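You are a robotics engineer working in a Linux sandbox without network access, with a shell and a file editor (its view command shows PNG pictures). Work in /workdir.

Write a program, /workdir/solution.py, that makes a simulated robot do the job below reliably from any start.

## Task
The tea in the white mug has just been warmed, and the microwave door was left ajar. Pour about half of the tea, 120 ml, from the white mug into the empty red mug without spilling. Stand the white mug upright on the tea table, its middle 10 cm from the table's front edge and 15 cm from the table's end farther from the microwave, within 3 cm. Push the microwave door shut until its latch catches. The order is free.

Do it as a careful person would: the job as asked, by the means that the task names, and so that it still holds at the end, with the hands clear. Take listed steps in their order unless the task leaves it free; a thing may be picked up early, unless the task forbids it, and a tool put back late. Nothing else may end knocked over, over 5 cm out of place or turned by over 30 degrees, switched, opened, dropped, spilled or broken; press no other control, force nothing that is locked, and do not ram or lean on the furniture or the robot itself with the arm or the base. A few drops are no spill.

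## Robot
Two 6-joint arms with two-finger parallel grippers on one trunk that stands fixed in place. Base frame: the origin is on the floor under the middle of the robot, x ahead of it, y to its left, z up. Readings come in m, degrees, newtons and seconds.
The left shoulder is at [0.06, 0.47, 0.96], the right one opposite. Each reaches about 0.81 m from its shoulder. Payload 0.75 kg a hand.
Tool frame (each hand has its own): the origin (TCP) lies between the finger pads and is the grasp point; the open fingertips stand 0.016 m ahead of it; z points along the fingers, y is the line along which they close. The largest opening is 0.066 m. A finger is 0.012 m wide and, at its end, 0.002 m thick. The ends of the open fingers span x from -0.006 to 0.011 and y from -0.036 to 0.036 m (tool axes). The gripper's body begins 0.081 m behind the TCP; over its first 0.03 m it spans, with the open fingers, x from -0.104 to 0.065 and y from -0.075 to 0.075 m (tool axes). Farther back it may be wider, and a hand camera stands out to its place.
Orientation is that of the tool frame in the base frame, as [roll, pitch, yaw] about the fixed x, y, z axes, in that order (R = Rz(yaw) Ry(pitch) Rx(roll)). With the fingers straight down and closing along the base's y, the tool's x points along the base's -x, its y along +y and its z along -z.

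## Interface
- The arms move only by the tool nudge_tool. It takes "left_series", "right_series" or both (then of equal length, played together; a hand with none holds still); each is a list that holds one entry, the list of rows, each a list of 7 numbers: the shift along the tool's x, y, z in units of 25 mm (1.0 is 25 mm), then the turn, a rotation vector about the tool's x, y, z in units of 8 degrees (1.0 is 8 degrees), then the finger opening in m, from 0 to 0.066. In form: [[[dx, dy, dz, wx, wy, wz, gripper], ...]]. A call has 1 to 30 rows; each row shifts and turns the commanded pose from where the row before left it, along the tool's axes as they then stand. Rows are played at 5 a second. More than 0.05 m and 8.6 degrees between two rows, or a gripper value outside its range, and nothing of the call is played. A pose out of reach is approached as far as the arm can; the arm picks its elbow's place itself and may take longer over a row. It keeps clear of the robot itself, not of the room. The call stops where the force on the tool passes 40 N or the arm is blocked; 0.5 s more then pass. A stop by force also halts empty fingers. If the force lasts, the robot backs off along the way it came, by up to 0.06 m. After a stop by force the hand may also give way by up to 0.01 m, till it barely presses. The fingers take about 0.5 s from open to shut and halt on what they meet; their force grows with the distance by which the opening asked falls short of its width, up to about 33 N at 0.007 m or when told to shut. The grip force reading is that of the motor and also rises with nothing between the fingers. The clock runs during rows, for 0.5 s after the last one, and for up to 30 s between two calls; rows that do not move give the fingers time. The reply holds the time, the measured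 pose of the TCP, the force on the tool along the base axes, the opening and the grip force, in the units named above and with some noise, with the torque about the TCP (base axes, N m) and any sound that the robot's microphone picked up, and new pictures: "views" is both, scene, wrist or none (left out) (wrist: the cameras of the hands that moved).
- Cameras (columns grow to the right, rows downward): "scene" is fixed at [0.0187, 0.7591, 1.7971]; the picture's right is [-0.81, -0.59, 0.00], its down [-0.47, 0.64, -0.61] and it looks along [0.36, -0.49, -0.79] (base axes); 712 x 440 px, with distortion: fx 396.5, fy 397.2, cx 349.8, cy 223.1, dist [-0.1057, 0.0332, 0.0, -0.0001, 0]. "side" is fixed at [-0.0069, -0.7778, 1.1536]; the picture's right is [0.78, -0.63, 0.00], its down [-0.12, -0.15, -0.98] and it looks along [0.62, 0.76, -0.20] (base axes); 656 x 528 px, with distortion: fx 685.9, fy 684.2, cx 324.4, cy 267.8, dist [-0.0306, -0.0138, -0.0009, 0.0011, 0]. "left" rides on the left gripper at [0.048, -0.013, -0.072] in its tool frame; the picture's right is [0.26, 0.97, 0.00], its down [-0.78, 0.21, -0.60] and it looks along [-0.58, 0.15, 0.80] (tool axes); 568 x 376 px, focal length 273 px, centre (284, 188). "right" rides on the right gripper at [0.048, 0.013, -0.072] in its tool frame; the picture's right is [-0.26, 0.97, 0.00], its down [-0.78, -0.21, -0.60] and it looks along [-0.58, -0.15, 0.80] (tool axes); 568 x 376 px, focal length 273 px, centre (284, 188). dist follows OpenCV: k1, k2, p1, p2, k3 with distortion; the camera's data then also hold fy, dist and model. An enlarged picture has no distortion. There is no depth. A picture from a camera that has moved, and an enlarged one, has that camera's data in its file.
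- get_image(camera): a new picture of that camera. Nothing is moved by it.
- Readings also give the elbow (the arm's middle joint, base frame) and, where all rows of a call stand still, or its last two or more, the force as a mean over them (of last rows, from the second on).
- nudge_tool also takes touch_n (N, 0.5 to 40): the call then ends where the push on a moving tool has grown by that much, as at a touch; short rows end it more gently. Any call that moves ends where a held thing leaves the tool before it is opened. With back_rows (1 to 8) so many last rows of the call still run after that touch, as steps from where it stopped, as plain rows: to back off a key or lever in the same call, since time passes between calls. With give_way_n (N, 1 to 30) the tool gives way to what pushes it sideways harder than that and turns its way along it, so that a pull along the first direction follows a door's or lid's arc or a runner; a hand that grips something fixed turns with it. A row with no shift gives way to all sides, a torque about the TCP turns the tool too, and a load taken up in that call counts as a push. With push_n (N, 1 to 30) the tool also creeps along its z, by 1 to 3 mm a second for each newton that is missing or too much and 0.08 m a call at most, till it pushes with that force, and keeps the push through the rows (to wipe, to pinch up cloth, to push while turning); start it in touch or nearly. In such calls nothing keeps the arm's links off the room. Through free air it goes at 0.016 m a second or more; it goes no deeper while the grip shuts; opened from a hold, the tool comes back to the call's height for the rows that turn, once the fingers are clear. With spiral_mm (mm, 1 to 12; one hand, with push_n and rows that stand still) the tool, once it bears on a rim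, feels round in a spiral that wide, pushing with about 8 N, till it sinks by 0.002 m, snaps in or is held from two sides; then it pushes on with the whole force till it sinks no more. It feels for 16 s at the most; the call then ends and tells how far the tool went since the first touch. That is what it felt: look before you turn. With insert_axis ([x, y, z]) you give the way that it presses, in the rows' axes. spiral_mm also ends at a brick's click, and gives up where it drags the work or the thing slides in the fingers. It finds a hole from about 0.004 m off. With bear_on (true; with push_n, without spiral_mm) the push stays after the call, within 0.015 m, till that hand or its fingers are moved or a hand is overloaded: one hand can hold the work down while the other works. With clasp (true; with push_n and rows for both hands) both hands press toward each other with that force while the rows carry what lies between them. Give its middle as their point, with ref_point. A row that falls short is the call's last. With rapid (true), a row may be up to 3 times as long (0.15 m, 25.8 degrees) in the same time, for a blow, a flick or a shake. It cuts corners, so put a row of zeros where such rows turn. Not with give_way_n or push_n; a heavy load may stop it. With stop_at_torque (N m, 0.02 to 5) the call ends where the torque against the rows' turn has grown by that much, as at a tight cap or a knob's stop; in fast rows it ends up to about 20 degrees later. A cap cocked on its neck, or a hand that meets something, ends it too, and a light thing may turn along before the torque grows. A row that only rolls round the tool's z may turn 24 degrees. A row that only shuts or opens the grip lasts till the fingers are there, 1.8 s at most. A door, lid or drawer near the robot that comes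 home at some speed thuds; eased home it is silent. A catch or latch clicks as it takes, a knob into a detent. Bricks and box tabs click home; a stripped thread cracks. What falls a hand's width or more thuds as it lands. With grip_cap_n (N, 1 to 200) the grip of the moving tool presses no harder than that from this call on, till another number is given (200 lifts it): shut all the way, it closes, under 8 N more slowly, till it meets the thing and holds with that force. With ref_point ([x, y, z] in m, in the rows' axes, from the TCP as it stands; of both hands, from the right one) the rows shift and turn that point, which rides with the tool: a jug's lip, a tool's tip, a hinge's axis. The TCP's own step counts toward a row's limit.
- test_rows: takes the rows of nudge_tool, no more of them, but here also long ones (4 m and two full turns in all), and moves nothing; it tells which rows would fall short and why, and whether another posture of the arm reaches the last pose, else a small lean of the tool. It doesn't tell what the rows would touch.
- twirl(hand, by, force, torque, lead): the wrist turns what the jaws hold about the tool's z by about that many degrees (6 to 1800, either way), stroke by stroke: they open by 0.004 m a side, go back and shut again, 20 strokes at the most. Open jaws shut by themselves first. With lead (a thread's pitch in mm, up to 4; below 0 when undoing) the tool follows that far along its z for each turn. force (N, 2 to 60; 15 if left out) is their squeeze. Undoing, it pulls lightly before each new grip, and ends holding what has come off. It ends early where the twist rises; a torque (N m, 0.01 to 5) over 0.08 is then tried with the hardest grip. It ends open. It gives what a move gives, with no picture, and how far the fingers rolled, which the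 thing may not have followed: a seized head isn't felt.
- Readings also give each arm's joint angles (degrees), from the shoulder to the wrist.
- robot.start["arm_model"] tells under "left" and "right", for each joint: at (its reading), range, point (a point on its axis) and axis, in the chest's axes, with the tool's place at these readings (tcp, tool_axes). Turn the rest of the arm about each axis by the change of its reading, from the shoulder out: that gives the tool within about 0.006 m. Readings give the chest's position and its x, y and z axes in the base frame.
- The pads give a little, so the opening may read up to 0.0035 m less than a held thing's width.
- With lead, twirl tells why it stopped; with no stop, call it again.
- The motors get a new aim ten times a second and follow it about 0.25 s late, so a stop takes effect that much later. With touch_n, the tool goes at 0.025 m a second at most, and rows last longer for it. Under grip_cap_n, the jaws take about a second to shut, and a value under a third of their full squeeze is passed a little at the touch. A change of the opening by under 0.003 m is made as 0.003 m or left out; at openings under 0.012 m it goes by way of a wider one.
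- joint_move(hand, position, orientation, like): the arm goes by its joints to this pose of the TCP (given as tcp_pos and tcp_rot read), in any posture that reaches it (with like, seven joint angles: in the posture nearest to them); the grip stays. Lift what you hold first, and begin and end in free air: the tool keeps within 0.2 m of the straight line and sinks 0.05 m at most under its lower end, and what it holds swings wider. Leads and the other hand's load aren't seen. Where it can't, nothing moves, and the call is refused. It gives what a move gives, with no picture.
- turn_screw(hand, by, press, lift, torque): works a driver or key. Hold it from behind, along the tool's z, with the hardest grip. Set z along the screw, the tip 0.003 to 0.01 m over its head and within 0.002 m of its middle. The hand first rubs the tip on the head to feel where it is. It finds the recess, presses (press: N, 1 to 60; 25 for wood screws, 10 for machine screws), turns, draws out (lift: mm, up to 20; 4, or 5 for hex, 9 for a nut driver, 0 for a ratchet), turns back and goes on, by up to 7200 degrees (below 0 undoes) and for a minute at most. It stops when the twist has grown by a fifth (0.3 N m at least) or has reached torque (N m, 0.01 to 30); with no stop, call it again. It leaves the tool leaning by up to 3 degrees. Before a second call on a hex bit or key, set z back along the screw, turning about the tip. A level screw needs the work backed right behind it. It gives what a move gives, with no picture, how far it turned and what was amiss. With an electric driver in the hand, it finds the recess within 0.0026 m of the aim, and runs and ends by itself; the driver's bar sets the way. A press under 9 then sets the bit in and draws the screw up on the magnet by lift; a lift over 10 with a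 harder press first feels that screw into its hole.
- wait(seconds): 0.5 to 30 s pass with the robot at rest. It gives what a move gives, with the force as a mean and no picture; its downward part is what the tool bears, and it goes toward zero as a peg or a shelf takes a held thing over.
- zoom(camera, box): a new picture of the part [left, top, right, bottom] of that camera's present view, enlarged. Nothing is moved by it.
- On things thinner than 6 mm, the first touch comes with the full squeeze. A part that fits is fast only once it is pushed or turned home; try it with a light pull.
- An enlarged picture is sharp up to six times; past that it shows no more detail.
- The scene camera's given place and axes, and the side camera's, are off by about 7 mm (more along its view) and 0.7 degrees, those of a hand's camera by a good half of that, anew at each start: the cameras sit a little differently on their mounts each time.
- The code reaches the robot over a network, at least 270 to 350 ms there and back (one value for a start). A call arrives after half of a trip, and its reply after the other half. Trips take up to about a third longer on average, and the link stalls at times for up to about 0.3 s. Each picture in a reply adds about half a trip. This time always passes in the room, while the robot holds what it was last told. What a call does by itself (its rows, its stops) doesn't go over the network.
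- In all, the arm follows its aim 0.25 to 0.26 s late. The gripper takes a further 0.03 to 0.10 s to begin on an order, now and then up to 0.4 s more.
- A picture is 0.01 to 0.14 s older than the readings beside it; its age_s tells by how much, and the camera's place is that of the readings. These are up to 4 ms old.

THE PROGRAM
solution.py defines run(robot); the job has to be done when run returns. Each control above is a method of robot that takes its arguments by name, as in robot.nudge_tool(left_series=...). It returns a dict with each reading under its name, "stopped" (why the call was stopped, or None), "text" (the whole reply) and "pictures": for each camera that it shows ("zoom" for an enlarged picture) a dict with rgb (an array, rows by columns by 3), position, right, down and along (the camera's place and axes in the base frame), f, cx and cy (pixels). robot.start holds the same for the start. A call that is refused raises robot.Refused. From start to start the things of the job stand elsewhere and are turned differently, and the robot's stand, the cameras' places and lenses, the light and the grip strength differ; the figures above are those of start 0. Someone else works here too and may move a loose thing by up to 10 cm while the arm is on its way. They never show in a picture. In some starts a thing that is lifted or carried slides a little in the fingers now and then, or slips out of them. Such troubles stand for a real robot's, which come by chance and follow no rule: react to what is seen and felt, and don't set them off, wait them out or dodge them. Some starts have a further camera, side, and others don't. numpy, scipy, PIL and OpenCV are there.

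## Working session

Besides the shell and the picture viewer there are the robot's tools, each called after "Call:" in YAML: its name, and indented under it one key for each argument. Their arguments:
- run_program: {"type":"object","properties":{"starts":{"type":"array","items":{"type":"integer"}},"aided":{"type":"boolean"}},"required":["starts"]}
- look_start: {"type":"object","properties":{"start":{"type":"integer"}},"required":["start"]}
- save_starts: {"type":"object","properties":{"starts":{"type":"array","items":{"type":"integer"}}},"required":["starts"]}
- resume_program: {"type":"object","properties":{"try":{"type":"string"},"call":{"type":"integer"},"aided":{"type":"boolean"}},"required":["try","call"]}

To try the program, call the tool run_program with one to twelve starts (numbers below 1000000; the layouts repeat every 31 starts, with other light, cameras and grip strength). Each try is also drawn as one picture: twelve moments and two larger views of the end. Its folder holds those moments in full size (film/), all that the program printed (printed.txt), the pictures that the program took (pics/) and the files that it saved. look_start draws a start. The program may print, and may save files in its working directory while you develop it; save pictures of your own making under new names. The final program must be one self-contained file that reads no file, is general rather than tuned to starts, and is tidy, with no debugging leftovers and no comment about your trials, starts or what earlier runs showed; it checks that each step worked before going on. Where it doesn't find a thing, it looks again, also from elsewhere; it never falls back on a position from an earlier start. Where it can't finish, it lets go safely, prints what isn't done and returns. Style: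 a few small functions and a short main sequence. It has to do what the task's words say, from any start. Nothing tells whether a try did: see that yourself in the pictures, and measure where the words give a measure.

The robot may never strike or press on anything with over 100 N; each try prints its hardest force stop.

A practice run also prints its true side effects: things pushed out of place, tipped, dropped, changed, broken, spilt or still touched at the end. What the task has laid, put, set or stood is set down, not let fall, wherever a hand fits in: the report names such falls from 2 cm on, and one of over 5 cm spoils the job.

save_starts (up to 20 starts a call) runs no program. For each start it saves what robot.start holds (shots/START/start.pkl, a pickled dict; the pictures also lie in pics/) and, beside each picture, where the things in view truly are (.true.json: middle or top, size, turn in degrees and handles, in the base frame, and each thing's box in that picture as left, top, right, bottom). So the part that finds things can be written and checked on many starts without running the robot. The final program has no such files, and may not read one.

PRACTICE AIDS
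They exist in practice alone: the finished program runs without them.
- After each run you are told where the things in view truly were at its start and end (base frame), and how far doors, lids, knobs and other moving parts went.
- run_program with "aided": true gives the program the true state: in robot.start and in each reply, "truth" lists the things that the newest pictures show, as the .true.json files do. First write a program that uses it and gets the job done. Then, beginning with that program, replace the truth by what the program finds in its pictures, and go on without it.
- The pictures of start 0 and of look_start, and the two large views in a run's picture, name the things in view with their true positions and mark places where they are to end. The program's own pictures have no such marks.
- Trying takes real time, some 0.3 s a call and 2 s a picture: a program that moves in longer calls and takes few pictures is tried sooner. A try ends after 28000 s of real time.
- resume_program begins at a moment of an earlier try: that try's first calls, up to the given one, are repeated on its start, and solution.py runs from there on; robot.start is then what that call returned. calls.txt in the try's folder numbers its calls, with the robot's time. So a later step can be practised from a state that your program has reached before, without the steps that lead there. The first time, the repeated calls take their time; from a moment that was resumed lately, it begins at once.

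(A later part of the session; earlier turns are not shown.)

```bash
cd /workdir; ls; wc -l src/*.py solution.py; cat mk.sh
```

```text
an1.py
an2.py
an3.py
an4.py
an5.py
an6.py
an7.py
devlib.py
e1.py
e2.py
e3.py
e4.py
e5.py
ed.py
ev1.py
lay.py
lib0.py
mk.sh
mont.py
pics
pr.sh
replay.py
runs
shots
solution.py
src
start0
summ.py
t1.py
t10.py
t11.py
t12.py
t13.py
t14.py
t15.py
t16.py
t2.py
t3.py
t4.py
t5.py
t6.py
t7.py
t8.py
t9.py
v
x1.py
  124 src/a_geom.py
  314 src/b_vision.py
  137 src/c_motion.py
  337 src/d_task.py
   43 src/z_dev.py
  955 solution.py
 1910 total
#!/bin/bash
cd /workdir; cat src/a_geom.py src/b_vision.py src/c_motion.py src/d_task.py $1 src/z_dev.py > solution.py; python -c "import ast;ast.parse(open('solution.py').read())"
```

```bash
cd /workdir; cat src/a_geom.py src/c_motion.py
```

```text
"""Shuts the microwave, pours 120 ml of tea into the red mug and stands the white mug on its spot.

The hands lie some degrees off their readings. So each wrist picture is matched against outlines of
the things in it, and one running estimate holds both the things' places and the arms' errors.
Lengths are in metres, angles in degrees, and poses are 4 x 4 matrices.
"""
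import cv2
import numpy as np
from scipy.spatial.transform import Rotation

WANTED_ML = 120
SPOT = np.array([0.10, -0.15, 0.0])  # from the table's front corner at the end far from the microwave

TABLE_TOP = 0.78
MUG_RADIUS, MUG_FOOT, MUG_HEIGHT, MUG_BORE, MUG_FLOOR = 0.0392, 0.0379, 0.0938, 0.0348, 0.006
HANDLE = np.array([(44, 0, 77.7), (52.5, 0, 79.1), (60.1, 0, 75.7), (67.9, 0, 67.1), (70.8, 0, 56.1),
                   (69.4, 0, 45.5), (62.9, 0, 33.5), (54.7, 0, 22.9), (46.7, 0, 17.7)]) / 1000
HANDLE_HALF_THICK, HANDLE_HALF_WIDE = 0.0048, 0.0071
HANDLE_GAP = (0.004, 0.014)  # the fingers' opening on the handle
MIDDLE = 0.008
DOOR_WIDTH, DOOR_FOOT = 0.32, 0.013
FINGER = np.array([(-18.8, 37.7, -33.3), (-1.1, 33, 16.7), (8.5, 33, 16.7), (8.5, 34.9, 16.7),
                   (14.5, 47.8, -13.3)]) / 1000
OPEN = 0.066
X, Y, Z = np.eye(3)


class Trouble(Exception):
    """A step could not be done."""


# ---------------------------------------------------------------- geometry

def unit(v):
    return v / np.linalg.norm(v, axis=-1, keepdims=True)


def shift(offset):
    pose = np.eye(4)
    pose[:3, 3] = offset
    return pose


def turn(vector):
    pose = np.eye(4)
    pose[:3, :3] = cv2.Rodrigues(np.radians(np.asarray(vector, float)))[0]
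    return pose


def invert(pose):
    return np.linalg.inv(pose)


def apply(pose, points):
    return np.asarray(points) @ pose[:3, :3].T + pose[:3, 3]


def rotation_of(pose):
    return Rotation.from_matrix(pose[:3, :3]).as_rotvec(degrees=True)


def heading_of(vector):
    return np.degrees(np.arctan2(vector[1], vector[0]))


def aim(position, heading, pitch, roll=0):
    """A tool pose that points along `heading`, `pitch` below level; at roll 0 the camera is underneath."""
    return shift(position) @ turn(Z * heading) @ turn(Y * (90 + pitch)) @ turn(Z * roll)


def between(start, end, share):
    swing = turn(rotation_of(invert(start) @ end) * share)
    return shift((end - start)[:3, 3] * share) @ start @ swing


GRASP = shift([0.063, 0.002, 0.035]) @ turn(Y * 32) @ aim([0, 0, 0], 90, 33)  # the tool in the mug's frame


class Arm:
    """Kinematics of one arm, by its six moving joints."""
    MOVING = [0, 1, 3, 4, 5, 6]

    def __init__(self, start, side):
        model = start["arm_model"][side]
        chest = shift(start["chest position"])
        chest[:3, :3] = Rotation.from_matrix(np.transpose(start["chest axes"])).as_matrix()
        self.home, self.limits, axes, points = (
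            np.array(model[key], float)[self.MOVING] for key in ("at", "range", "axis", "point"))
        self.limits[2, 0] = 37  # with a straighter elbow the joints' friction reads as a large force
        self.axes, self.points = unit(axes) @ chest[:3, :3].T, apply(chest, points)
        self.tip = chest @ shift(model["tcp"])
        self.tip[:3, :3] = chest[:3, :3] @ Rotation.from_matrix(np.transpose(model["tool_axes"])).as_matrix()

    def links(self, joints):
        pose = np.eye(4)
        for axis, point, angle in zip(self.axes, self.points, joints - self.home):
            pose = pose @ shift(point) @ turn(axis * angle) @ shift(-point)
            yield pose

    def tool(self, joints):
        return list(self.links(joints))[-1] @ self.tip

    def jacobian(self, joints):
        """The tool's shift and turn for each degree of each joint."""
        links = list(self.links(joints))
        tip = (links[-1] @ self.tip)[:3, 3]
        axes = np.array([link[:3, :3] @ axis for link, axis in zip(links, self.axes)])
        levers = np.array([tip - apply(link, point) for link, point in zip(links, self.points)])
        return np.hstack([np.radians(np.cross(axes, levers)), axes]).T

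    def solve(self, goal, joints):
        """Joint angles near `joints` that put the tool at `goal`, or None."""
        scale = np.array([100, 100, 100, 1, 1, 1])
        for _ in range(40):
            pose = self.tool(joints)
            error = scale * np.r_[(goal - pose)[:3, 3], rotation_of(goal @ invert(pose))]
            if np.abs(error).max() < 0.005:
                inside = (joints > self.limits[:, 0] + 3) & (joints < self.limits[:, 1] - 3)
                return joints if inside.all() else None
            slope = scale[:, None] * self.jacobian(joints)
            step = np.linalg.solve(slope.T @ slope + 1e-4 * np.eye(6), slope.T @ error)
            joints = joints + step * min(1, 15 / np.abs(step).max())
        return None


# ---------------------------------------------------------------- moving and looking

REST = {"left": [0.38, 0.30, 1.12], "right": [0.33, -0.27, 1.10]}


def play(lever, loaded):
    """By how much each joint's command leads its reading while it moves down, and up, its scale."""
    down = [-0.25, -1.0 - lever * (2.2 + 2.2 * loaded), -0.75 - 0.45 * loaded, -0.25, -0.25, -0.25]
    up = [0.25, -0.2 - lever * loaded, -0.05 - 0.3 * loaded, 0.25, 0.25, 0.25]
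    return np.array([down, up])


class Rig:
    """The robot, steered by the hands' estimated true poses."""

    def __init__(self, robot):
        self.robot, self.world = robot, World(robot.start)
        self.gap = {side: OPEN for side in REST}
        self.lead = {side: play(0.3, False).mean(0) for side in REST}
        self.joints = {side: arm.home for side, arm in self.world.arms.items()}
        self.heard, self.holding = "", False
        self.read(robot.start)

    def read(self, reply):
        self.reply, self.heard = reply, self.heard + str(reply.get("heard") or "")
        self.holding = self.holding and reply["left_finger_gap"] > HANDLE_GAP[0]
        before, self.joints = self.joints, {side: np.array(reply[side + "_joint angles"])[Arm.MOVING] for side in REST}
        for side in REST:
            self.world.travelled[side] += np.abs(self.joints[side] - before[side]).max()

    def tool(self, side):
        return self.world.tool(side, self.joints)

    def place(self, name):
        return self.world.place(name, self.joints)

    def posture(self, side, goal, joints):
        """Joint readings near `joints` at which the hand is truly at `goal`, or None."""
        offsets = self.world.mean[SLOTS[side]]
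        found = self.world.arms[side].solve(goal, joints + offsets)
        return None if found is None else found - offsets

    def route(self, side, goals, pace=0.028, swing=6.0):
        """Joint readings along straight lines through the goals, or None if the arm cannot follow them."""
        pose, path = self.tool(side), [self.joints[side]]
        for goal in goals:
            length = max(np.linalg.norm((goal - pose)[:3, 3]) / pace, np.linalg.norm(rotation_of(invert(pose) @ goal)) / swing)
            for share in np.linspace(0, 1, int(length) + 2)[1:]:
                path.append(self.posture(side, between(pose, goal, share), path[-1]))
                if path[-1] is None or np.abs(path[-1] - path[-2]).max() > 25:
                    return None
            pose = goal
        return path

    def follow(self, side, path, **options):
        """Plays up to 30 steps of a path, taking up the joints' play where they turn back; tells if all ran."""
        arm, lead, rows = self.world.arms[side], self.lead[side], []
        for here, there in zip(path, path[1:]):
            bounds = play(abs(np.degrees(arm.jacobian(there)[2, 1])), self.holding and side == "left")
            after = lead + np.clip(np.clip(lead + 4 * (there - here), *bounds) - lead, -1.4, 1.4)
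            step, lead = invert(arm.tool(here + lead)) @ arm.tool(there + after), after
            rows.append(np.r_[step[:3, 3] / 0.025, rotation_of(step) / 8, self.gap[side]].tolist())
        expected = self.joints[side] + path[-1] - path[0]
        self.read(self.robot.nudge_tool(**{side + "_series": [rows]}, **options))
        self.lead[side] = np.clip(lead + expected - self.joints[side], *bounds)
        return not self.reply["stopped"]

    def move(self, side, *goals, pace=0.028, swing=6.0, **options):
        path = self.route(side, goals, pace, swing)
        if path is None:
            raise Trouble(f"the {side} arm cannot reach where it has to go")
        done = all(self.follow(side, path[i:i + 31], **options) for i in range(0, len(path) - 1, 30))
        note("move", side, goals[-1], self)  # DEV
        return done

    def go(self, side, *goals, within=0.01, **speed):
        """Moves through the goals and corrects until the hand is near enough to the last."""
        for _ in range(4):
            if not self.move(side, *goals, **speed):
                raise Trouble(f"the {side} arm was stopped: {self.reply['stopped']}")
            goals = goals[-1:]
            if np.linalg.norm((self.tool(side) - goals[0])[:3, 3]) < within:
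                return

    def fingers(self, side, gap):
        self.gap[side] = gap
        self.follow(side, [self.joints[side]] * 6)
        return self.reply[side + "_finger_gap"]

    def wait(self, seconds):
        self.read(self.robot.wait(seconds=seconds))

    def postures(self, side, goal, bend):
        """The postures that reach a goal with the wrist bent to the side of `bend`, the easiest first."""
        seeds = [np.array([-30 if side == "right" else 0, 20, 90, twist, 60 * bend, roll]) * [-1, 1, 1, 1, 1, 1]
                 for twist in (-120, 0, 120) for roll in (-120, 0, 120)]
        found = [self.posture(side, goal, seed) for seed in seeds]
        return sorted((q for q in found if q is not None and q[4] * bend > 0), key=lambda q: np.abs(q[3:]).max())

    def travel(self, side, goal, bend=1):
        """Brings an empty hand to a goal, turning it over at its resting place where need be; tells if it could."""
        if self.joints[side][4] * bend < 0 or self.route(side, [goal]) is None:
            turned = shift(REST[side] - goal[:3, 3]) @ goal
            choices = self.postures(side, goal, bend)
            posture = self.posture(side, turned, choices[0]) if choices else None
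            if posture is None:
                return False
            self.go(side, shift(REST[side] - self.tool(side)[:3, 3]) @ self.tool(side), within=0.03)
            pose = self.world.arms[side].tool(posture)
            angles = Rotation.from_matrix(pose[:3, :3]).as_euler("xyz", degrees=True)
            self.read(self.robot.joint_move(hand=side, position=pose[:3, 3].tolist(), orientation=angles.tolist(),
                                            like=np.insert(posture, 2, 0).tolist()))
            if self.route(side, [goal]) is None:
                return False
        self.go(side, goal, within=0.02)
        return True

    def watching(self, side, target, heading, elevation, distance, roll=0, row=110):
        """The tool pose whose camera sees `target` from that bearing, mid-picture in that row."""
        mount = self.world.mounts[side]
        ray = mount[:3, :3] @ unit(np.array([0, (row - 188) / 273, 1]))
        level = turn(unit(np.cross(ray, Z)) * np.degrees(np.arccos(ray[2])))
        return aim(target, heading, elevation, roll) @ shift(-distance * Z) @ level @ shift(-mount[:3, 3])

    def look(self, side, point=None, radius=0.07):
        """A new view of a wrist camera, enlarged round a point if one is given and in the picture."""
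        if point is not None:
            x, y, depth = apply(invert(self.world.camera(side, self.joints)), point)
            picture = self.robot.start["pictures"][side]
            size = np.array(picture["rgb"].shape[1::-1])
            half = size * min(0.5, picture["f"] * radius / max(depth, 0.01) / size[1])
            middle = np.clip(size / 2 + picture["f"] * np.array([x, y]) / max(depth, 0.01), half, size - half)
            box = np.r_[middle - half, middle + half].astype(int).tolist()
            return self.world.view(self.robot.zoom(camera=side, box=box)["pictures"]["zoom"], side, self.joints)
        return self.world.view(self.robot.get_image(camera=side)["pictures"][side], side, self.joints)
```

```bash
cd /workdir; cat src/b_vision.py
```

```text
# ---------------------------------------------------------------- outlines
# An outline is an array of short segments, each with its thing on the left as seen from the eye.

def segments(points):
    return np.stack([points[:-1], points[1:]], axis=1)


def stroke(start, end, count):
    return segments(np.linspace(start, end, count + 1))


def arc(radius, height, start, end, count):
    angle = np.linspace(start, end, count + 1)
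    return segments(np.c_[radius * np.cos(angle), radius * np.sin(angle), np.full(count + 1, height)])


def finger_outline(eye):
    one = np.concatenate([stroke(*FINGER[:2], 12), stroke(*FINGER[1:3], 8), stroke(*FINGER[3:], 12)])
    return np.concatenate([one * [1, -1, 1], one[:, ::-1]])


def table_outline(eye):
    return np.concatenate([stroke(0.35 * X, 0 * X, 35), stroke(0 * X, -0.8 * Y, 80)])


def door_outline(eye):
    foot, free = DOOR_FOOT * Z, -DOOR_WIDTH * Y
    return np.concatenate([stroke(foot, foot + free, 50), stroke(foot + free, 0.06 * Z + free, 10)])


def body_outline(eye):
    facing = np.arctan2(eye[1], eye[0])
    half = np.arccos(min(0.9, MUG_RADIUS / np.hypot(*eye[:2])))
    left, right = facing - half, facing + half
    top = arc(MUG_RADIUS, MUG_HEIGHT, right, left + 2 * np.pi * (eye[2] > MUG_HEIGHT), 28)
    foot = arc(MUG_FOOT, 0.002, left, right - 2 * np.pi * (eye[2] < 0), 22)
    return np.concatenate([top, foot[1:-1], stroke(top[-1, 1], foot[0, 0], 18)[1:-1],
                           stroke(foot[-1, 1], top[0, 0], 18)[1:-1]])


def crosses_body(points, eye):
    """Which points, given in a mug's frame, lie on a line of sight through that mug's body."""
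    rays = points + np.linspace(-0.12, 0.12, 81)[:, None, None] * unit(eye - points)
    within = (np.hypot(rays[..., 0], rays[..., 1]) < MUG_RADIUS) & (rays[..., 2] > 0) & (rays[..., 2] < MUG_HEIGHT)
    return within.any(0)


def handle_outline(eye):
    """Both flanks of the handle's bar, where they stand clear of the mug's body."""
    bar = np.array([np.interp(np.linspace(0, 8, 21), range(9), column) for column in HANDLE.T]).T
    along = unit(np.gradient(bar, axis=0))
    flank, thick, wide = unit(np.cross(along, eye - bar)), HANDLE_HALF_THICK * np.cross(along, Y), HANDLE_HALF_WIDE * Y
    a, b = (flank * thick).sum(1, keepdims=True), (flank * wide).sum(1, keepdims=True)
    reach = (a * thick + b * wide) / np.hypot(a, b)
    flanks = np.concatenate([segments(bar + reach), segments(bar - reach)[:, ::-1]])
    return flanks[~crosses_body(flanks.mean(1), eye)]


def white_mug_outline(eye):
    return np.concatenate([body_outline(eye), handle_outline(eye)])


def red_mug_outline(eye):
    facing = np.arctan2(eye[1], eye[0])
    lining = arc(MUG_RADIUS - 0.0015, MUG_HEIGHT - 0.001, facing + 1.3, facing - 1.3, 20)
    return np.concatenate([body_outline(eye), lining])


# ---------------------------------------------------------------- pictures

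def whiteness(light, a, b):
    return light - 1.2 * np.hypot(a, b)


def redness(light, a, b):
    return np.maximum(a, 0.4 * a)


def greenness(light, a, b):
    return 0.6 * light - a - 0.3 * b


def darkness(light, a, b):
    return -light - 0.5 * np.hypot(a, b)


def sample(image, pixels):
    """Image values at these pixels; NaN outside the picture."""
    if not pixels.size:
        return np.zeros(pixels.shape[:-1])
    flat = pixels.reshape(len(pixels), -1, 2).astype(np.float32)
    values = cv2.remap(image, flat, None, cv2.INTER_LINEAR, borderMode=cv2.BORDER_CONSTANT, borderValue=np.nan)
    return values.reshape(pixels.shape[:-1])


class View:
    """A wrist camera's picture, with the joint readings of its moment."""

    def __init__(self, picture, side, joints):
        self.side, self.joints = side, joints
        self.focal, self.centre = picture["f"], np.array([picture["cx"], picture["cy"]])
        self.lab = cv2.cvtColor(picture["rgb"].astype(np.float32) / 255, cv2.COLOR_RGB2Lab)
        self.covered = np.zeros(self.lab.shape[:2], np.uint8)

    def project(self, points):
        """Pixels of points given in the camera's frame."""
        return self.centre + self.focal * points[..., :2] / np.maximum(points[..., 2:], 0.005)

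    def lay(self, outline, pose):
        """Of an outline at this pose before the camera: the points ahead, their pixels and outward normals."""
        outline = outline(invert(pose)[:3, 3])
        outline = outline[apply(pose, outline)[..., 2].min(1) > 0.02]
        ends, points = self.project(apply(pose, outline)), outline.mean(1)
        return points, self.project(apply(pose, points)), unit(ends[:, 1] - ends[:, 0] + 1e-9)[:, ::-1] * [-1, 1]

    def cover(self, pixels):
        """Leaves the hull of these pixels out of all matching."""
        hull = cv2.convexHull(np.clip(pixels, -30000, 30000).astype(np.int32))
        cv2.fillConvexPoly(self.covered, hull, 1)
        cv2.polylines(self.covered, [hull], True, 1, 7)

    def shade(self, colour, blur):
        image = cv2.GaussianBlur(colour(*cv2.split(self.lab)), (0, 0), blur)
        return np.where(self.covered, np.nan, image).astype(np.float32)


def contrast(image, pixels, normals, span):
    """By how much the image is stronger inside an outline than outside."""
    return sample(image, pixels - span * normals) - sample(image, pixels + span * normals)


def support(image, pixels, normals, span):
    """How well an outline lies on edges; points out of sight count for nothing."""
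    return np.nansum(np.tanh(np.maximum(contrast(image, pixels, normals, span), 0) / 25) - 0.25, axis=-1)


# ---------------------------------------------------------------- the running estimate

OUTLINES = {"fingers": finger_outline, "table": table_outline, "door": door_outline, "white": white_mug_outline,
            "held": white_mug_outline, "red": red_mug_outline}
COLOURS = {"fingers": darkness, "table": greenness, "door": darkness, "white": whiteness, "held": whiteness,
           "red": redness}
FINE = np.linspace(-0.008, 0.008, 9)
SLOTS = {name: slice(6 * i, 6 * i + 6) for i, name in enumerate(
    ["left", "right", "left camera", "right camera", "table", "door", "white", "held", "red"])}


def pose_of(numbers):
    return shift(numbers[:3]) @ turn(np.r_[numbers[3:5], 0]) @ turn(Z * numbers[5])


def numbers_of(pose):
    lean = unit(np.cross(Z, pose[:3, 2]) + 1e-12) * np.degrees(np.arccos(min(1, pose[2, 2])))
    return np.r_[pose[:3, 3], lean[:2], heading_of((turn(-lean) @ pose)[:, 0])]


class World:
    """A Gaussian estimate of the joints' offsets, the cameras' mounts and the things' poses."""

    def __init__(self, start):
        self.arms = {side: Arm(start, side) for side in ("left", "right")}
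        self.mean, self.spread = np.zeros(6 * len(SLOTS)), np.eye(6 * len(SLOTS)) * 1e-12
        self.mounts, self.travelled = {}, {}
        self.random = np.random.default_rng(0)
        for side, arm in self.arms.items():
            picture = start["pictures"][side]
            camera = shift(picture["position"])
            camera[:3, :3] = Rotation.from_matrix(np.c_[picture["right"], picture["down"], picture["along"]]).as_matrix()
            self.mounts[side], self.travelled[side] = invert(arm.tool(arm.home)) @ camera, 0
            self.assume(side + " camera", np.zeros(6), [0.003, 0.003, 0.005, 0.4, 0.4, 0.4])
            errors = np.linalg.inv(arm.jacobian(arm.home)) * [0.004, 0.004, 0.004, 2.5, 2.5, 3.5]
            self.spread[SLOTS[side], SLOTS[side]] = errors @ errors.T + 0.1 * np.eye(6)

    def assume(self, name, mean, deviation):
        slot = SLOTS[name]
        self.spread[slot], self.spread[:, slot] = 0, 0
        self.mean[slot], self.spread[slot, slot] = mean, np.diag(np.square(deviation) + 1e-12)

    def loosen(self, name, deviation):
        self.spread[SLOTS[name], SLOTS[name]] += np.diag(np.square(deviation))

    def tool(self, side, joints, state=None):
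        state = self.mean if state is None else state
        return self.arms[side].tool(joints[side] + state[SLOTS[side]])

    def camera(self, side, joints, state=None):
        state = self.mean if state is None else state
        return self.tool(side, joints, state) @ self.mounts[side] @ pose_of(state[SLOTS[side + " camera"]])

    def place(self, name, joints=None, state=None):
        state = self.mean if state is None else state
        pose = pose_of(state[SLOTS[name]])
        if name == "held":  # its numbers tell how the mug has shifted and turned in the fingers, about the TCP
            return self.tool("left", joints, state) @ invert(GRASP) @ shift(GRASP[:3, 3]) @ pose @ shift(-GRASP[:3, 3])
        return pose

    def relative(self, view, name, state=None):
        """A thing's pose in the frame of the view's camera."""
        state = self.mean if state is None else state
        if name == "fingers":
            return invert(self.mounts[view.side] @ pose_of(state[SLOTS[view.side + " camera"]]))
        return invert(self.camera(view.side, view.joints, state)) @ self.place(name, view.joints, state)

    def view(self, picture, side, joints):
        """Takes in a picture; the joints' offsets have drifted a little on the way to it."""
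        for arm, degrees in self.travelled.items():
            self.loosen(arm, np.full(6, 0.25 * min(1, degrees / 40) ** 0.5))
            self.travelled[arm] = 0
        view = View(picture, side, joints)
        for mirror in ([1, 1, 1], [1, -1, 1]):
            pixels = view.project(apply(self.relative(view, "fingers"), FINGER * mirror))
            view.cover(np.r_[pixels, pixels[[1, 3]] + 20 * (pixels[[0, 4]] - pixels[[1, 3]])])
        return view

    def trace(self, view, name, state):
        """A thing's outline in the picture: pixels, outward normals, and the pixels' slope by the state."""
        middle, pixels, normals = view.lay(OUTLINES[name], self.relative(view, name, state))
        slope = np.zeros(pixels.shape + state.shape)
        for slot in {view.side + " camera", view.side, name, "left" if name == "held" else name} & set(SLOTS):
            for i in range(SLOTS[slot].start, SLOTS[slot].stop):
                nudged = self.relative(view, name, state + 1e-5 * (np.arange(len(state)) == i))
                slope[..., i] = (view.project(apply(nudged, middle)) - pixels) / 1e-5
        return pixels, normals, slope

    def roam(self, view, name, state, reach):
        """A random search, coarse to fine, for the state that lays the outline on edges of its colour."""
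        prior, root = np.linalg.inv(self.spread), np.linalg.cholesky(self.spread)
        while reach > 1.5:
            pixels, normals, slope = self.trace(view, name, state)
            span = np.clip(reach / 3, 1.5, 5)
            image = view.shade(COLOURS[name], span / 2)
            inside = np.isfinite(sample(image, pixels))
            if inside.sum() < 10:
                break
            across = np.einsum("nd,ndk->nk", normals[inside], slope[inside]) @ root / inside.sum() ** 0.5
            effects, ways = (part[:6] for part in np.linalg.svd(across, full_matrices=False)[1:])
            sizes = (effects > 0.3) / np.sqrt(0.5 + (effects / reach) ** 2)
            steps = self.random.standard_normal((1500, 6)) * sizes @ ways @ root.T
            score = support(image, pixels + np.tensordot(steps, slope, (1, 2)), normals, span)
            off = state + steps - self.mean
            best = np.argsort(((off @ prior) * off).sum(1) * 0.25 - score)[:5]
            state, reach = state + steps[best[:1 if reach > 6 else 5]].mean(0), reach / 1.7
        return state

    def settle(self, view, name, state):
        """Draws the outline onto the nearest edges; gives state, spread and the shares in view and on edges."""
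        prior, scale = np.linalg.inv(self.spread), (view.focal / 273) ** 0.5
        image = view.shade(COLOURS[name], 0.8 * scale)
        for reach in scale * np.array([5, 4, 3, 2.5, 2.5]):
            pixels, normals, slope = self.trace(view, name, state)
            offsets = np.linspace(-reach, reach, 41)
            found = contrast(image, pixels + offsets[:, None, None] * normals, normals, scale)
            inside, found = np.isfinite(found).all(0), np.nan_to_num(found)
            miss, strength = offsets[found.argmax(0)], np.clip(found.max(0) / 8, 0, 1)
            weight = inside * strength ** 2 * (1 - (miss / reach) ** 2) ** 2
            across = np.einsum("nd,ndk->nk", normals, slope)
            spread = np.linalg.inv(prior + across.T * weight @ across / scale ** 2)
            state = state + spread @ (across.T * weight @ miss / scale ** 2 - prior @ (state - self.mean))
        return state, spread, inside.mean(), weight.sum() / max(1, inside.sum())

    def match(self, view, name, reach=30, least=0.3):
        """Finds a thing within about `reach` pixels of its estimate and learns from it; tells if it did."""
        state, spread, in_view, on_edges = self.settle(view, name, self.roam(view, name, self.mean, reach))
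        note("match", name, view, in_view, on_edges, self, state)  # DEV
        if in_view < least or on_edges < 0.55:
            return False
        self.mean, self.spread = state, (spread + spread.T) / 2
        return True

    def find_mug(self, view, name):
        """Searches the table's front half for a mug, then round it for its handle, and checks its wall's colour."""
        camera, colour = invert(self.camera(view.side, view.joints)), COLOURS[name]

        def likeliest(outline, poses, span):
            image = view.shade(colour, span / 2)
            return max(poses, key=lambda pose: support(image, *view.lay(outline, camera @ pose)[1:], span))

        table = self.place("table")
        spots = [table @ shift([x, y, 0]) for x in np.arange(0.03, 0.3, 0.01) for y in np.arange(-0.87, 0, 0.01)]
        pose = likeliest(body_outline, spots, 4)
        pose = likeliest(body_outline, [pose @ shift([x, y, 0]) for x in FINE for y in FINE], 2)
        if name == "white":
            pose = likeliest(handle_outline, [pose @ turn(Z * angle) for angle in range(0, 360, 4)], 2)
            handle = support(view.shade(colour, 1), *view.lay(handle_outline, camera @ pose)[1:], 2)
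            note("text", "handle", handle)  # DEV
            if handle < 6:
                return False
        self.assume(name, numbers_of(pose), [0.005, 0.005, 0, 0, 0, 8])
        eye = invert(camera @ pose)[:3, 3]
        wall = MUG_RADIUS * unit(eye * [1, 1, 0]) + np.linspace(0.2, 0.8, 7)[:, None] * MUG_HEIGHT * Z
        tone = sample(view.shade(colour, 2), view.project(apply(camera @ pose, wall)))
        note("text", "wall", name, tone.round())  # DEV
        return (tone > 15).sum() >= 4 and self.match(view, name, 5, 0.6)

    def tea_in(self, view, name):
        """The millilitres in an upright mug, from where its far wall meets the tea; None if that is not seen."""
        pose = self.relative(view, name)
        eye = invert(pose)[:3, 3]
        far = np.arctan2(-eye[1], -eye[0])
        heights = np.arange(MUG_FLOOR - 0.01, MUG_HEIGHT - 0.005, 0.00025)
        wall = np.array([arc(MUG_BORE, height, far - 0.7, far + 0.7, 24).mean(1) for height in heights])
        exits = wall + (eye - wall) * ((MUG_HEIGHT - wall[..., 2:]) / (eye[2] - wall[..., 2:]))
        tone = sample(view.shade(whiteness, 0.8), view.project(apply(pose, wall)))
        tone[np.hypot(exits[..., 0], exits[..., 1]) > MUG_BORE - 0.001] = np.nan
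        rise = tone[8:] - tone[:-8]
        seen = np.isfinite(rise).sum(1) >= 8
        if not seen.any():
            return None
        steps = np.nanmedian(rise[seen], axis=1)
        level = heights[4:-4][seen][steps.argmax()]
        note("level", name, view, level, steps.max(), heights, tone)  # DEV
        return 1e6 * np.pi * MUG_BORE ** 2 * (level - MUG_FLOOR) if steps.max() > 10 else None
```

```bash
cd /workdir; cat src/d_task.py src/z_dev.py
```

```text
# ---------------------------------------------------------------- the door

def measure_table(rig):
    """Finds each camera's fingers, and the table's front edge and free end."""
    world = rig.world
    world.assume("table", [0.48, 0.45, TABLE_TOP, 0, 0, 0], [0.05, 0.08, 0, 0, 0, 2])
    for side in REST:
        world.match(View(rig.robot.start["pictures"][side], side, rig.joints), "fingers", 15)
    found = 0
    for position, heading in (([0.36, 0.40, 1.08], 0), ([0.46, 0.40, 1.06], -65), ([0.36, 0.50, 1.05], -20),
                              ([0.38, 0.30, 1.08], 10)):
        if rig.travel("left", aim(position, heading, 90)):
            found += world.match(rig.look("left"), "table", 100, 0.2)
        if found >= 2 and world.spread[SLOTS["table"], SLOTS["table"]][1, 1] < 0.02 ** 2:
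            return
    raise Trouble("the table's corner was not found")


def door_angle(rig):
    """The angle by which the door stands open."""
    world = rig.world
    for along, heading in ((-0.62, 15), (-0.55, 30), (-0.7, 0)):
        target = apply(rig.place("table"), [0.12, along, 0])
        if rig.travel("right", rig.watching("right", target, heading, 58, 0.38, row=130)):
            view = rig.look("right")
            world.match(view, "table", 60, 0.15)
            if world.match(view, "door", 60, 0.5):
                return (world.mean[SLOTS["table"]] - world.mean[SLOTS["door"]])[5]
    raise Trouble("the microwave's door was not found")


def push_door(rig, angle):
    """Pushes the door along its arc with shut fingers, at the end in small steps; tells if the latch clicked."""
    def pushing(opening, standoff=0.0):
        return rig.place("door") @ turn(Z * (angle - opening)) @ aim([-0.017 - standoff, -0.21, 0.205], 8, 12)

    rig.fingers("right", 0.0)
    if not rig.travel("right", shift(0.03 * Z) @ pushing(angle + 3, 0.08)):
        raise Trouble("the door is out of reach")
    rig.go("right", pushing(angle + 3, 0.03))
    rig.heard = ""
    rig.move("right", *(pushing(opening) for opening in np.linspace(max(angle, 9), 9, 3)), pace=0.006)
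    for opening in np.arange(8, -7, -0.8):
        if "click" in rig.heard or rig.reply["right_force"][0] < -28 or not rig.move("right", pushing(opening), pace=0.003):
            break
        note("text", "  push", opening, rig.tool("right")[:3, 3], rig.reply["right_force"], rig.heard)  # DEV
    rig.move("right", pushing(0, 0.15))
    rig.fingers("right", OPEN)
    return "click" in rig.heard


def shut_door(rig):
    world = rig.world
    ajar = rig.place("table") @ shift([0.2, -0.38, 0]) @ turn(Z * -20)
    world.assume("door", numbers_of(ajar), [0.03, 0.04, 0, 0, 0, 8])
    angle = door_angle(rig)
    for _ in range(3):
        clicked = push_door(rig, angle)
        world.mean[SLOTS["door"]][5] += angle
        world.loosen("door", [0, 0, 0, 0, 0, 4])
        angle = door_angle(rig)
        note("text", "door after", angle, clicked)  # DEV
        if clicked and angle < 4:
            return
    raise Trouble("the latch did not catch")


# ---------------------------------------------------------------- finding and taking the mugs

def search(rig, side, name, stations, *bearing):
    """Looks for a mug from one station along the table after another."""
    for along in stations:
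        if rig.travel(side, rig.watching(side, apply(rig.place("table"), [0.1, along, 0.05]), *bearing)):
            view = rig.look(side)
            rig.world.match(view, "table", 30, 0.15)
            if rig.world.find_mug(view, name):
                return True
    return False


def watch_red(rig):
    """Finds the red mug and stations the right hand where its camera will see the pouring."""
    for bearing in (60, 45, 75):
        if search(rig, "right", "red", (-0.42, -0.55, -0.3), bearing, 52, 0.38, 160, 215):
            target = apply(rig.place("red"), 0.11 * Z) - 0.03 * X
            poses = [rig.watching("right", target, heading, 55, 0.36, 160, 230) for heading in (85, 75, 65, 55)]
            rig.go("right", next((pose for pose in poses if rig.route("right", [pose])), rig.tool("right")), within=0.02)
            view = rig.look("right")
            rig.world.match(view, "table", 15, 0.15)
            if rig.world.match(view, "red", 15):
                return
    raise Trouble("the red mug was not found")


def inspect_white(rig):
    """Finds the white mug and tells how many millilitres it holds."""
    for bearing in (-60, -45, -75):
        if search(rig, "left", "white", (-0.2, -0.08, -0.34, -0.45), bearing, 55, 0.33, 0, 130):
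            middle = apply(rig.place("white"), 0.06 * Z)
            for elevation, distance, row in ((58, 0.28, 100), (48, 0.3, 110), (42, 0.34, 120)):
                if rig.travel("left", rig.watching("left", middle, bearing, elevation, distance, 0, row)):
                    break
            view = rig.look("left", middle, 0.08)
            rig.world.loosen("white", [0.005, 0.005, 0, 0, 0, 5])
            tea = rig.world.match(view, "white") and rig.world.tea_in(view, "white")
            if tea:
                return tea
    raise Trouble("the white mug and its tea were not found")


def grasp_white(rig):
    """Passes one finger through the white mug's handle and shuts the hand, unless the mug has been moved."""
    def approach(standoff):
        return rig.place("white") @ GRASP @ shift(-standoff * Z)

    if not rig.travel("left", shift(0.05 * Z) @ approach(0.16), -1):
        raise Trouble("the white mug's handle is out of reach")
    for lift, standoff in ((0.05, 0.16), (0, 0.13), (0, 0.065)):
        rig.go("left", shift(lift * Z) @ approach(standoff), within=0.005 + lift)
        rig.world.loosen("white", [0.008, 0.008, 0.002, 0, 0, 4])
        if not rig.world.match(rig.look("left"), "white"):
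            return
    rig.fingers("left", 0.028)
    for standoff in (0.045, 0.028, 0.012, 0):
        rig.go("left", approach(standoff), within=0.002, pace=0.008)
    rig.holding = HANDLE_GAP[0] < rig.fingers("left", 0.0) < HANDLE_GAP[1]
    note("text", "gap", rig.reply["left_finger_gap"], rig.reply["left_grip_force"])  # DEV


def let_go(rig):
    """Opens the left hand, draws it out of the handle and raises it."""
    pose, rig.holding = rig.tool("left"), False
    rig.fingers("left", max(0.026, rig.gap["left"]))
    rig.move("left", pose @ shift(-0.06 * Z), pace=0.008)
    rig.fingers("left", OPEN)
    rig.move("left", shift(0.07 * Z) @ pose @ shift(-0.14 * Z))


def with_mug(rig, poses):
    """The left hand's poses that put the held mug at these poses."""
    if not rig.holding:
        raise Trouble("the white mug slipped out of the hand")
    hold = invert(rig.place("held")) @ rig.tool("left")
    return [pose @ hold for pose in poses]


def carry(rig, *poses, within=0.005):
    rig.go("left", *with_mug(rig, poses), within=within, pace=0.012, swing=3)


def take_white(rig):
    """Lifts the white mug by its handle and tells how many millilitres it holds."""
    for _ in range(4):
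        tea = inspect_white(rig)
        grasp_white(rig)
        if rig.holding:
            rig.world.assume("held", [0, 0, 0, 2, -4, 8], [0.005, 0.006, 0.005, 3, 4, 6])
            rig.move("left", shift(0.015 * Z) @ rig.tool("left"), pace=0.003)
        if rig.holding:
            carry(rig, shift(0.125 * Z) @ rig.place("white"), within=0.02)
            return tea
        let_go(rig)
    raise Trouble("the white mug could not be taken")


def check_held(rig, view):
    """Measures anew how the white mug sits in the fingers; tells if it could."""
    for slide in (1, 4):
        rig.world.loosen("held", slide * np.array([0.002, 0.002, 0.002, 1.5, 2, 1.5]))
        if rig.world.match(view, "held", 25 + 15 * slide):
            return True
    return False


# ---------------------------------------------------------------- pouring

LIP = np.array([MUG_BORE, 0, MUG_HEIGHT])
BACK, EXTRA = 0.002, 4


def left_in_mug(tilt):
    """The millilitres that a mug holds at this tilt."""
    x = np.linspace(-MUG_BORE, MUG_BORE, 201)
    depth = np.maximum(0, MUG_HEIGHT - MUG_FLOOR - (x + MUG_BORE) * np.tan(np.radians(tilt)))
    return 1e6 * (2 * np.sqrt(np.maximum(0, MUG_BORE ** 2 - x ** 2)) * depth).sum() * (x[1] - x[0])


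def tilt_for(millilitres):
    tilts = np.arange(80, 0, -0.5)
    return np.interp(millilitres, [left_in_mug(tilt) for tilt in tilts], tilts)


def pouring(rig, way, tilt, gap):
    """The white mug's pose with its lip over the red mug, as low as leaves that gap to its rim and handle.

    A way is the heading of the stream and the angle round the rim from opposite the handle to the lip.
    """
    centre, heading = apply(rig.place("red"), MUG_HEIGHT * Z), way[0] + min(0, 0.7 * tilt - 25)
    mug = shift(centre) @ turn(Z * heading) @ shift(-BACK * X) @ turn(Y * tilt) @ shift(-LIP) @ turn(Z * (180 - way[1]))
    rings = [arc(radius, height, 0, 2 * np.pi, 36)[:, 0] for radius, height in ((MUG_RADIUS, 0), (0.062, -0.015), (0.072, -0.026))]
    while True:
        x, y, z = apply(invert(mug), centre + np.concatenate(rings)).T
        beside, beyond = np.hypot(x, y) - MUG_RADIUS, np.abs(z - MUG_HEIGHT / 2) - MUG_HEIGHT / 2
        if np.hypot(np.maximum(beside, 0), np.maximum(beyond, 0)).min() > gap:
            return mug
        mug = shift(0.001 * Z) @ mug


def choose_way(rig, peak):
    """The plainest way to pour that keeps the elbow and the wrist well bent."""
    def ease(way):
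        path = rig.route("left", with_mug(rig, [pouring(rig, way, tilt, 0.02) for tilt in np.linspace(0, peak, 6)]))
        note("text", "  way", way, path and (np.min(path, axis=0)[2].round(), np.max(path, axis=0)[4].round()))  # DEV
        return min(0, np.min(path, axis=0)[2] - 58, -15 - np.max(path, axis=0)[4]) if path else -np.inf

    return max(((15, 0), (20, 0), (8, 0), (25, 10), (18, 10), (30, 20), (24, 20), (38, 30), (45, 40), (0, 0)), key=ease)


def tilt_to(rig, way, tilt, gap):
    """Tilts the white mug slowly over the red one."""
    now = np.degrees(np.arccos(min(1, rig.place("held")[2, 2])))
    steps = np.linspace(now, tilt, 2 + int(abs(tilt - now) / 8))[1:]
    carry(rig, *(pouring(rig, way, step, gap) for step in steps), within=gap / 4)


def line_up(rig, way, tilt, gap):
    """Tilts the white mug and measures both mugs anew; tells if the red one is still in its place."""
    tilt_to(rig, way, tilt, gap)
    view = rig.look("right", apply(rig.place("held") + rig.place("red"), 0.05 * Z) / 2, 0.125)
    if not check_held(rig, view):
        raise Trouble("the white mug is not seen in the hand")
    view.cover(view.lay(body_outline, rig.world.relative(view, "held"))[1])
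    rig.world.loosen("red", [0.003, 0.003, 0, 0, 0, 0])
    return rig.world.match(view, "red", 20)


def pour(rig, tea, rest):
    """Tips the mug in one brisk stroke, since a trickle runs down its wall; tells if the red mug was there for it."""
    first, peak = tilt_for(tea) - 8, tilt_for(rest) + EXTRA
    way = choose_way(rig, peak)
    try:
        if not line_up(rig, way, 0, 0.03):
            return False
        way = choose_way(rig, peak)
        if not (line_up(rig, way, first, 0.026) and line_up(rig, way, first, 0.014)):
            return False
        rise = [pouring(rig, way, tilt, 0.01) for tilt in np.arange(peak, first, -3)[::-1]]
        dwell = [pouring(rig, way, peak, gap) for gap in np.linspace(0.01, 0.016, 8)]
        back = [pouring(rig, way, tilt, 0.022) for tilt in np.arange(peak - 6, first, -6)]
        note("text", "POUR", tea, first, peak, way, np.degrees(np.arccos(rig.place("held")[2, 2])))  # DEV
        rig.move("left", *with_mug(rig, rise + dwell + back), pace=0.04, swing=7)
        return True
    finally:
        tilt_to(rig, way, 0, 0.035)
        carry(rig, shift(0.125 * Z) @ spot(rig), within=0.02)


def tea_in_red(rig):
    """The millilitres in the red mug."""
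    for _ in range(2):
        view = rig.look("right", apply(rig.place("red"), 0.06 * Z))
        rig.world.loosen("red", [0.003, 0.003, 0, 0, 0, 0])
        tea = rig.world.match(view, "red", 15) and rig.world.tea_in(view, "red")
        note("text", "RED", tea)  # DEV
        if tea:
            return tea
        watch_red(rig)
    raise Trouble("no tea is seen in the red mug")


def serve(rig):
    watch_red(rig)
    tea = take_white(rig)
    rest = tea - WANTED_ML
    for _ in range(5):
        if not pour(rig, tea, rest):
            watch_red(rig)
            continue
        missing = WANTED_ML - tea_in_red(rig)
        if missing < -20:
            raise Trouble(f"about {-missing:.0f} ml too much ran out")
        if missing < 14:
            return
        rest -= missing
    raise Trouble("the red mug did not get its share")


# ---------------------------------------------------------------- standing the mug on its spot

def spot(rig):
    """The white mug's pose on its spot; its middle is taken a little towards its handle."""
    return rig.place("table") @ shift(SPOT) @ turn(Z * 180) @ shift(-MIDDLE * X)


def set_down(rig, place):
    """Lowers the white mug until the table bears it, and lets go."""
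    carry(rig, shift(0.125 * Z) @ place, shift(0.035 * Z) @ place)
    check_held(rig, rig.look("right", apply(rig.place("held"), 0.05 * Z), 0.09))
    carry(rig, shift(0.025 * Z) @ place)
    stalls = 0
    for _ in range(14):
        height = rig.place("held")[2, 3] - TABLE_TOP
        free = rig.move("left", *with_mug(rig, [shift((height - 0.005) * Z) @ place]), pace=0.002)
        stalls = stalls + 1 if rig.place("held")[2, 3] - TABLE_TOP > height - 0.0012 else 0
        note("text", "  down", height, rig.place("held")[2, 3], rig.reply["left_force"])  # DEV
        if not free or stalls > (height > 0.008):
            break
    rig.world.assume("white", numbers_of(place), [0.012, 0.012, 0, 0, 0, 8])
    let_go(rig)


def stand_white(rig):
    for _ in range(3):
        if not rig.holding:
            take_white(rig)
        set_down(rig, spot(rig))
        rig.travel("left", rig.watching("left", apply(rig.place("table"), SPOT / 2), -20, 58, 0.36, 0, 110))
        view = rig.look("left")
        if not (rig.world.match(view, "table", 30, 0.15) and rig.world.match(view, "white", 40, 0.6)):
            inspect_white(rig)
        miss = apply(rig.place("white"), MIDDLE * X) - apply(rig.place("table"), SPOT)
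        note("text", "placed", miss)  # DEV
        if np.linalg.norm(miss) < 0.018:
            return
    raise Trouble("the white mug does not stay on its spot")


def run(robot):
    rig = Rig(robot)
    measure_table(rig)
    for job, step in (("shutting the microwave", shut_door), ("pouring the tea", serve), ("standing the white mug", stand_white)):
        try:
            step(rig)
        except (Trouble, robot.Refused) as trouble:
            print(f"Not done: {job}, because {trouble}.")
            say(traceback.format_exc())  # DEV


# ---------------- development wrapper
import pickle, time, traceback
np.set_printoptions(precision=4, suppress=True, linewidth=200)
LOG, NOTES, COUNT = [], [], [0]
class Logged:
    def __init__(s, robot): s.r, s.start, s.Refused = robot, robot.start, robot.Refused
    def __getattr__(s, name):
        def call(**kw):
            out = getattr(s.r, name)(**kw); LOG.append((name, kw, out)); return out
        return call
def say(*a): NOTES.append(f"[{len(LOG)}] " + " ".join(f"{x:.4g}" if isinstance(x, float) else str(x) for x in a))
def note(kind, *a):
    if kind == "text": say(*a)
    elif kind == "move":
        side, goal, rig = a; t = rig.tool(side)
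        say("  mv", side[0], "t", rig.reply["time"], goal[:3, 3].round(3), "err", ((t - goal)[:3, 3] * 1000).round(1), rotation_of(t @ invert(goal)).round(1), "q", rig.joints[side].round(), "F", rig.reply[side + "_force"], rig.reply[side + "_finger_gap"], rig.reply["stopped"] or "")
    elif kind == "match":
        name, view, in_view, on_edges, w, state = a
        lab = f"{COUNT[0]} {name} {in_view:.2f} {on_edges:.2f}"
        say("match", lab, numbers_of(w.place(name, view.joints, state)) if name in SLOTS else state[SLOTS[view.side + " camera"]], state[SLOTS["held"]] if name == "held" else "")
        im = (cv2.cvtColor(view.lab, cv2.COLOR_Lab2RGB)[:, :, ::-1] * 255).clip(0, 255).astype(np.uint8)
        im = cv2.resize(im, None, fx=2, fy=2); m = cv2.resize(view.covered, None, fx=2, fy=2) > 0; im[m] = (im[m] * 0.8 + [40, 0, 0]).clip(0, 255)
        for u in view.lay(OUTLINES[name], w.relative(view, name, state))[1]:
            if np.abs(u).max() < 3000: cv2.circle(im, tuple(np.round(u * 2 + .5).astype(int)), 2, (255, 0, 255), -1)
        cv2.putText(im, lab, (10, 740), 0, 1.2, (0, 0, 0), 7); cv2.putText(im, lab, (10, 740), 0, 1.2, (255, 255, 255), 2)
        cv2.imwrite(f"ov{COUNT[0]:03d}.jpg", im); COUNT[0] += 1
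    elif kind == "level":
        name, view, level, step, heights, tone = a
        say("level", COUNT[0], name, level * 1000, "step", float(step))
        im = (cv2.cvtColor(view.lab, cv2.COLOR_Lab2RGB)[:, :, ::-1] * 255).clip(0, 255).astype(np.uint8); im = cv2.resize(im, None, fx=2, fy=2)
        t = cv2.resize((np.nan_to_num(tone[::-1], nan=-30) * 2 + 60).clip(0, 255).astype(np.uint8), (96, 752)); im[:, :96] = t[..., None]
        v = int(752 * (heights[-1] - level) / (heights[-1] - heights[0])); cv2.line(im, (80, v), (120, v), (255, 0, 255), 2)
        cv2.putText(im, f"{COUNT[0]} {name} {level*1000:.1f}", (110, 740), 0, 1.2, (255, 255, 255), 2)
        cv2.imwrite(f"ov{COUNT[0]:03d}.jpg", im); COUNT[0] += 1
_run = run
def run(robot):
    try: _run(Logged(robot))
    except Exception:
        say(traceback.format_exc()); print(traceback.format_exc()[-200:])
    finally:
        open("notes.txt", "w").write("\n".join(NOTES) + "\n"); pickle.dump((robot.start, LOG), open("log.pkl", "wb"))
```

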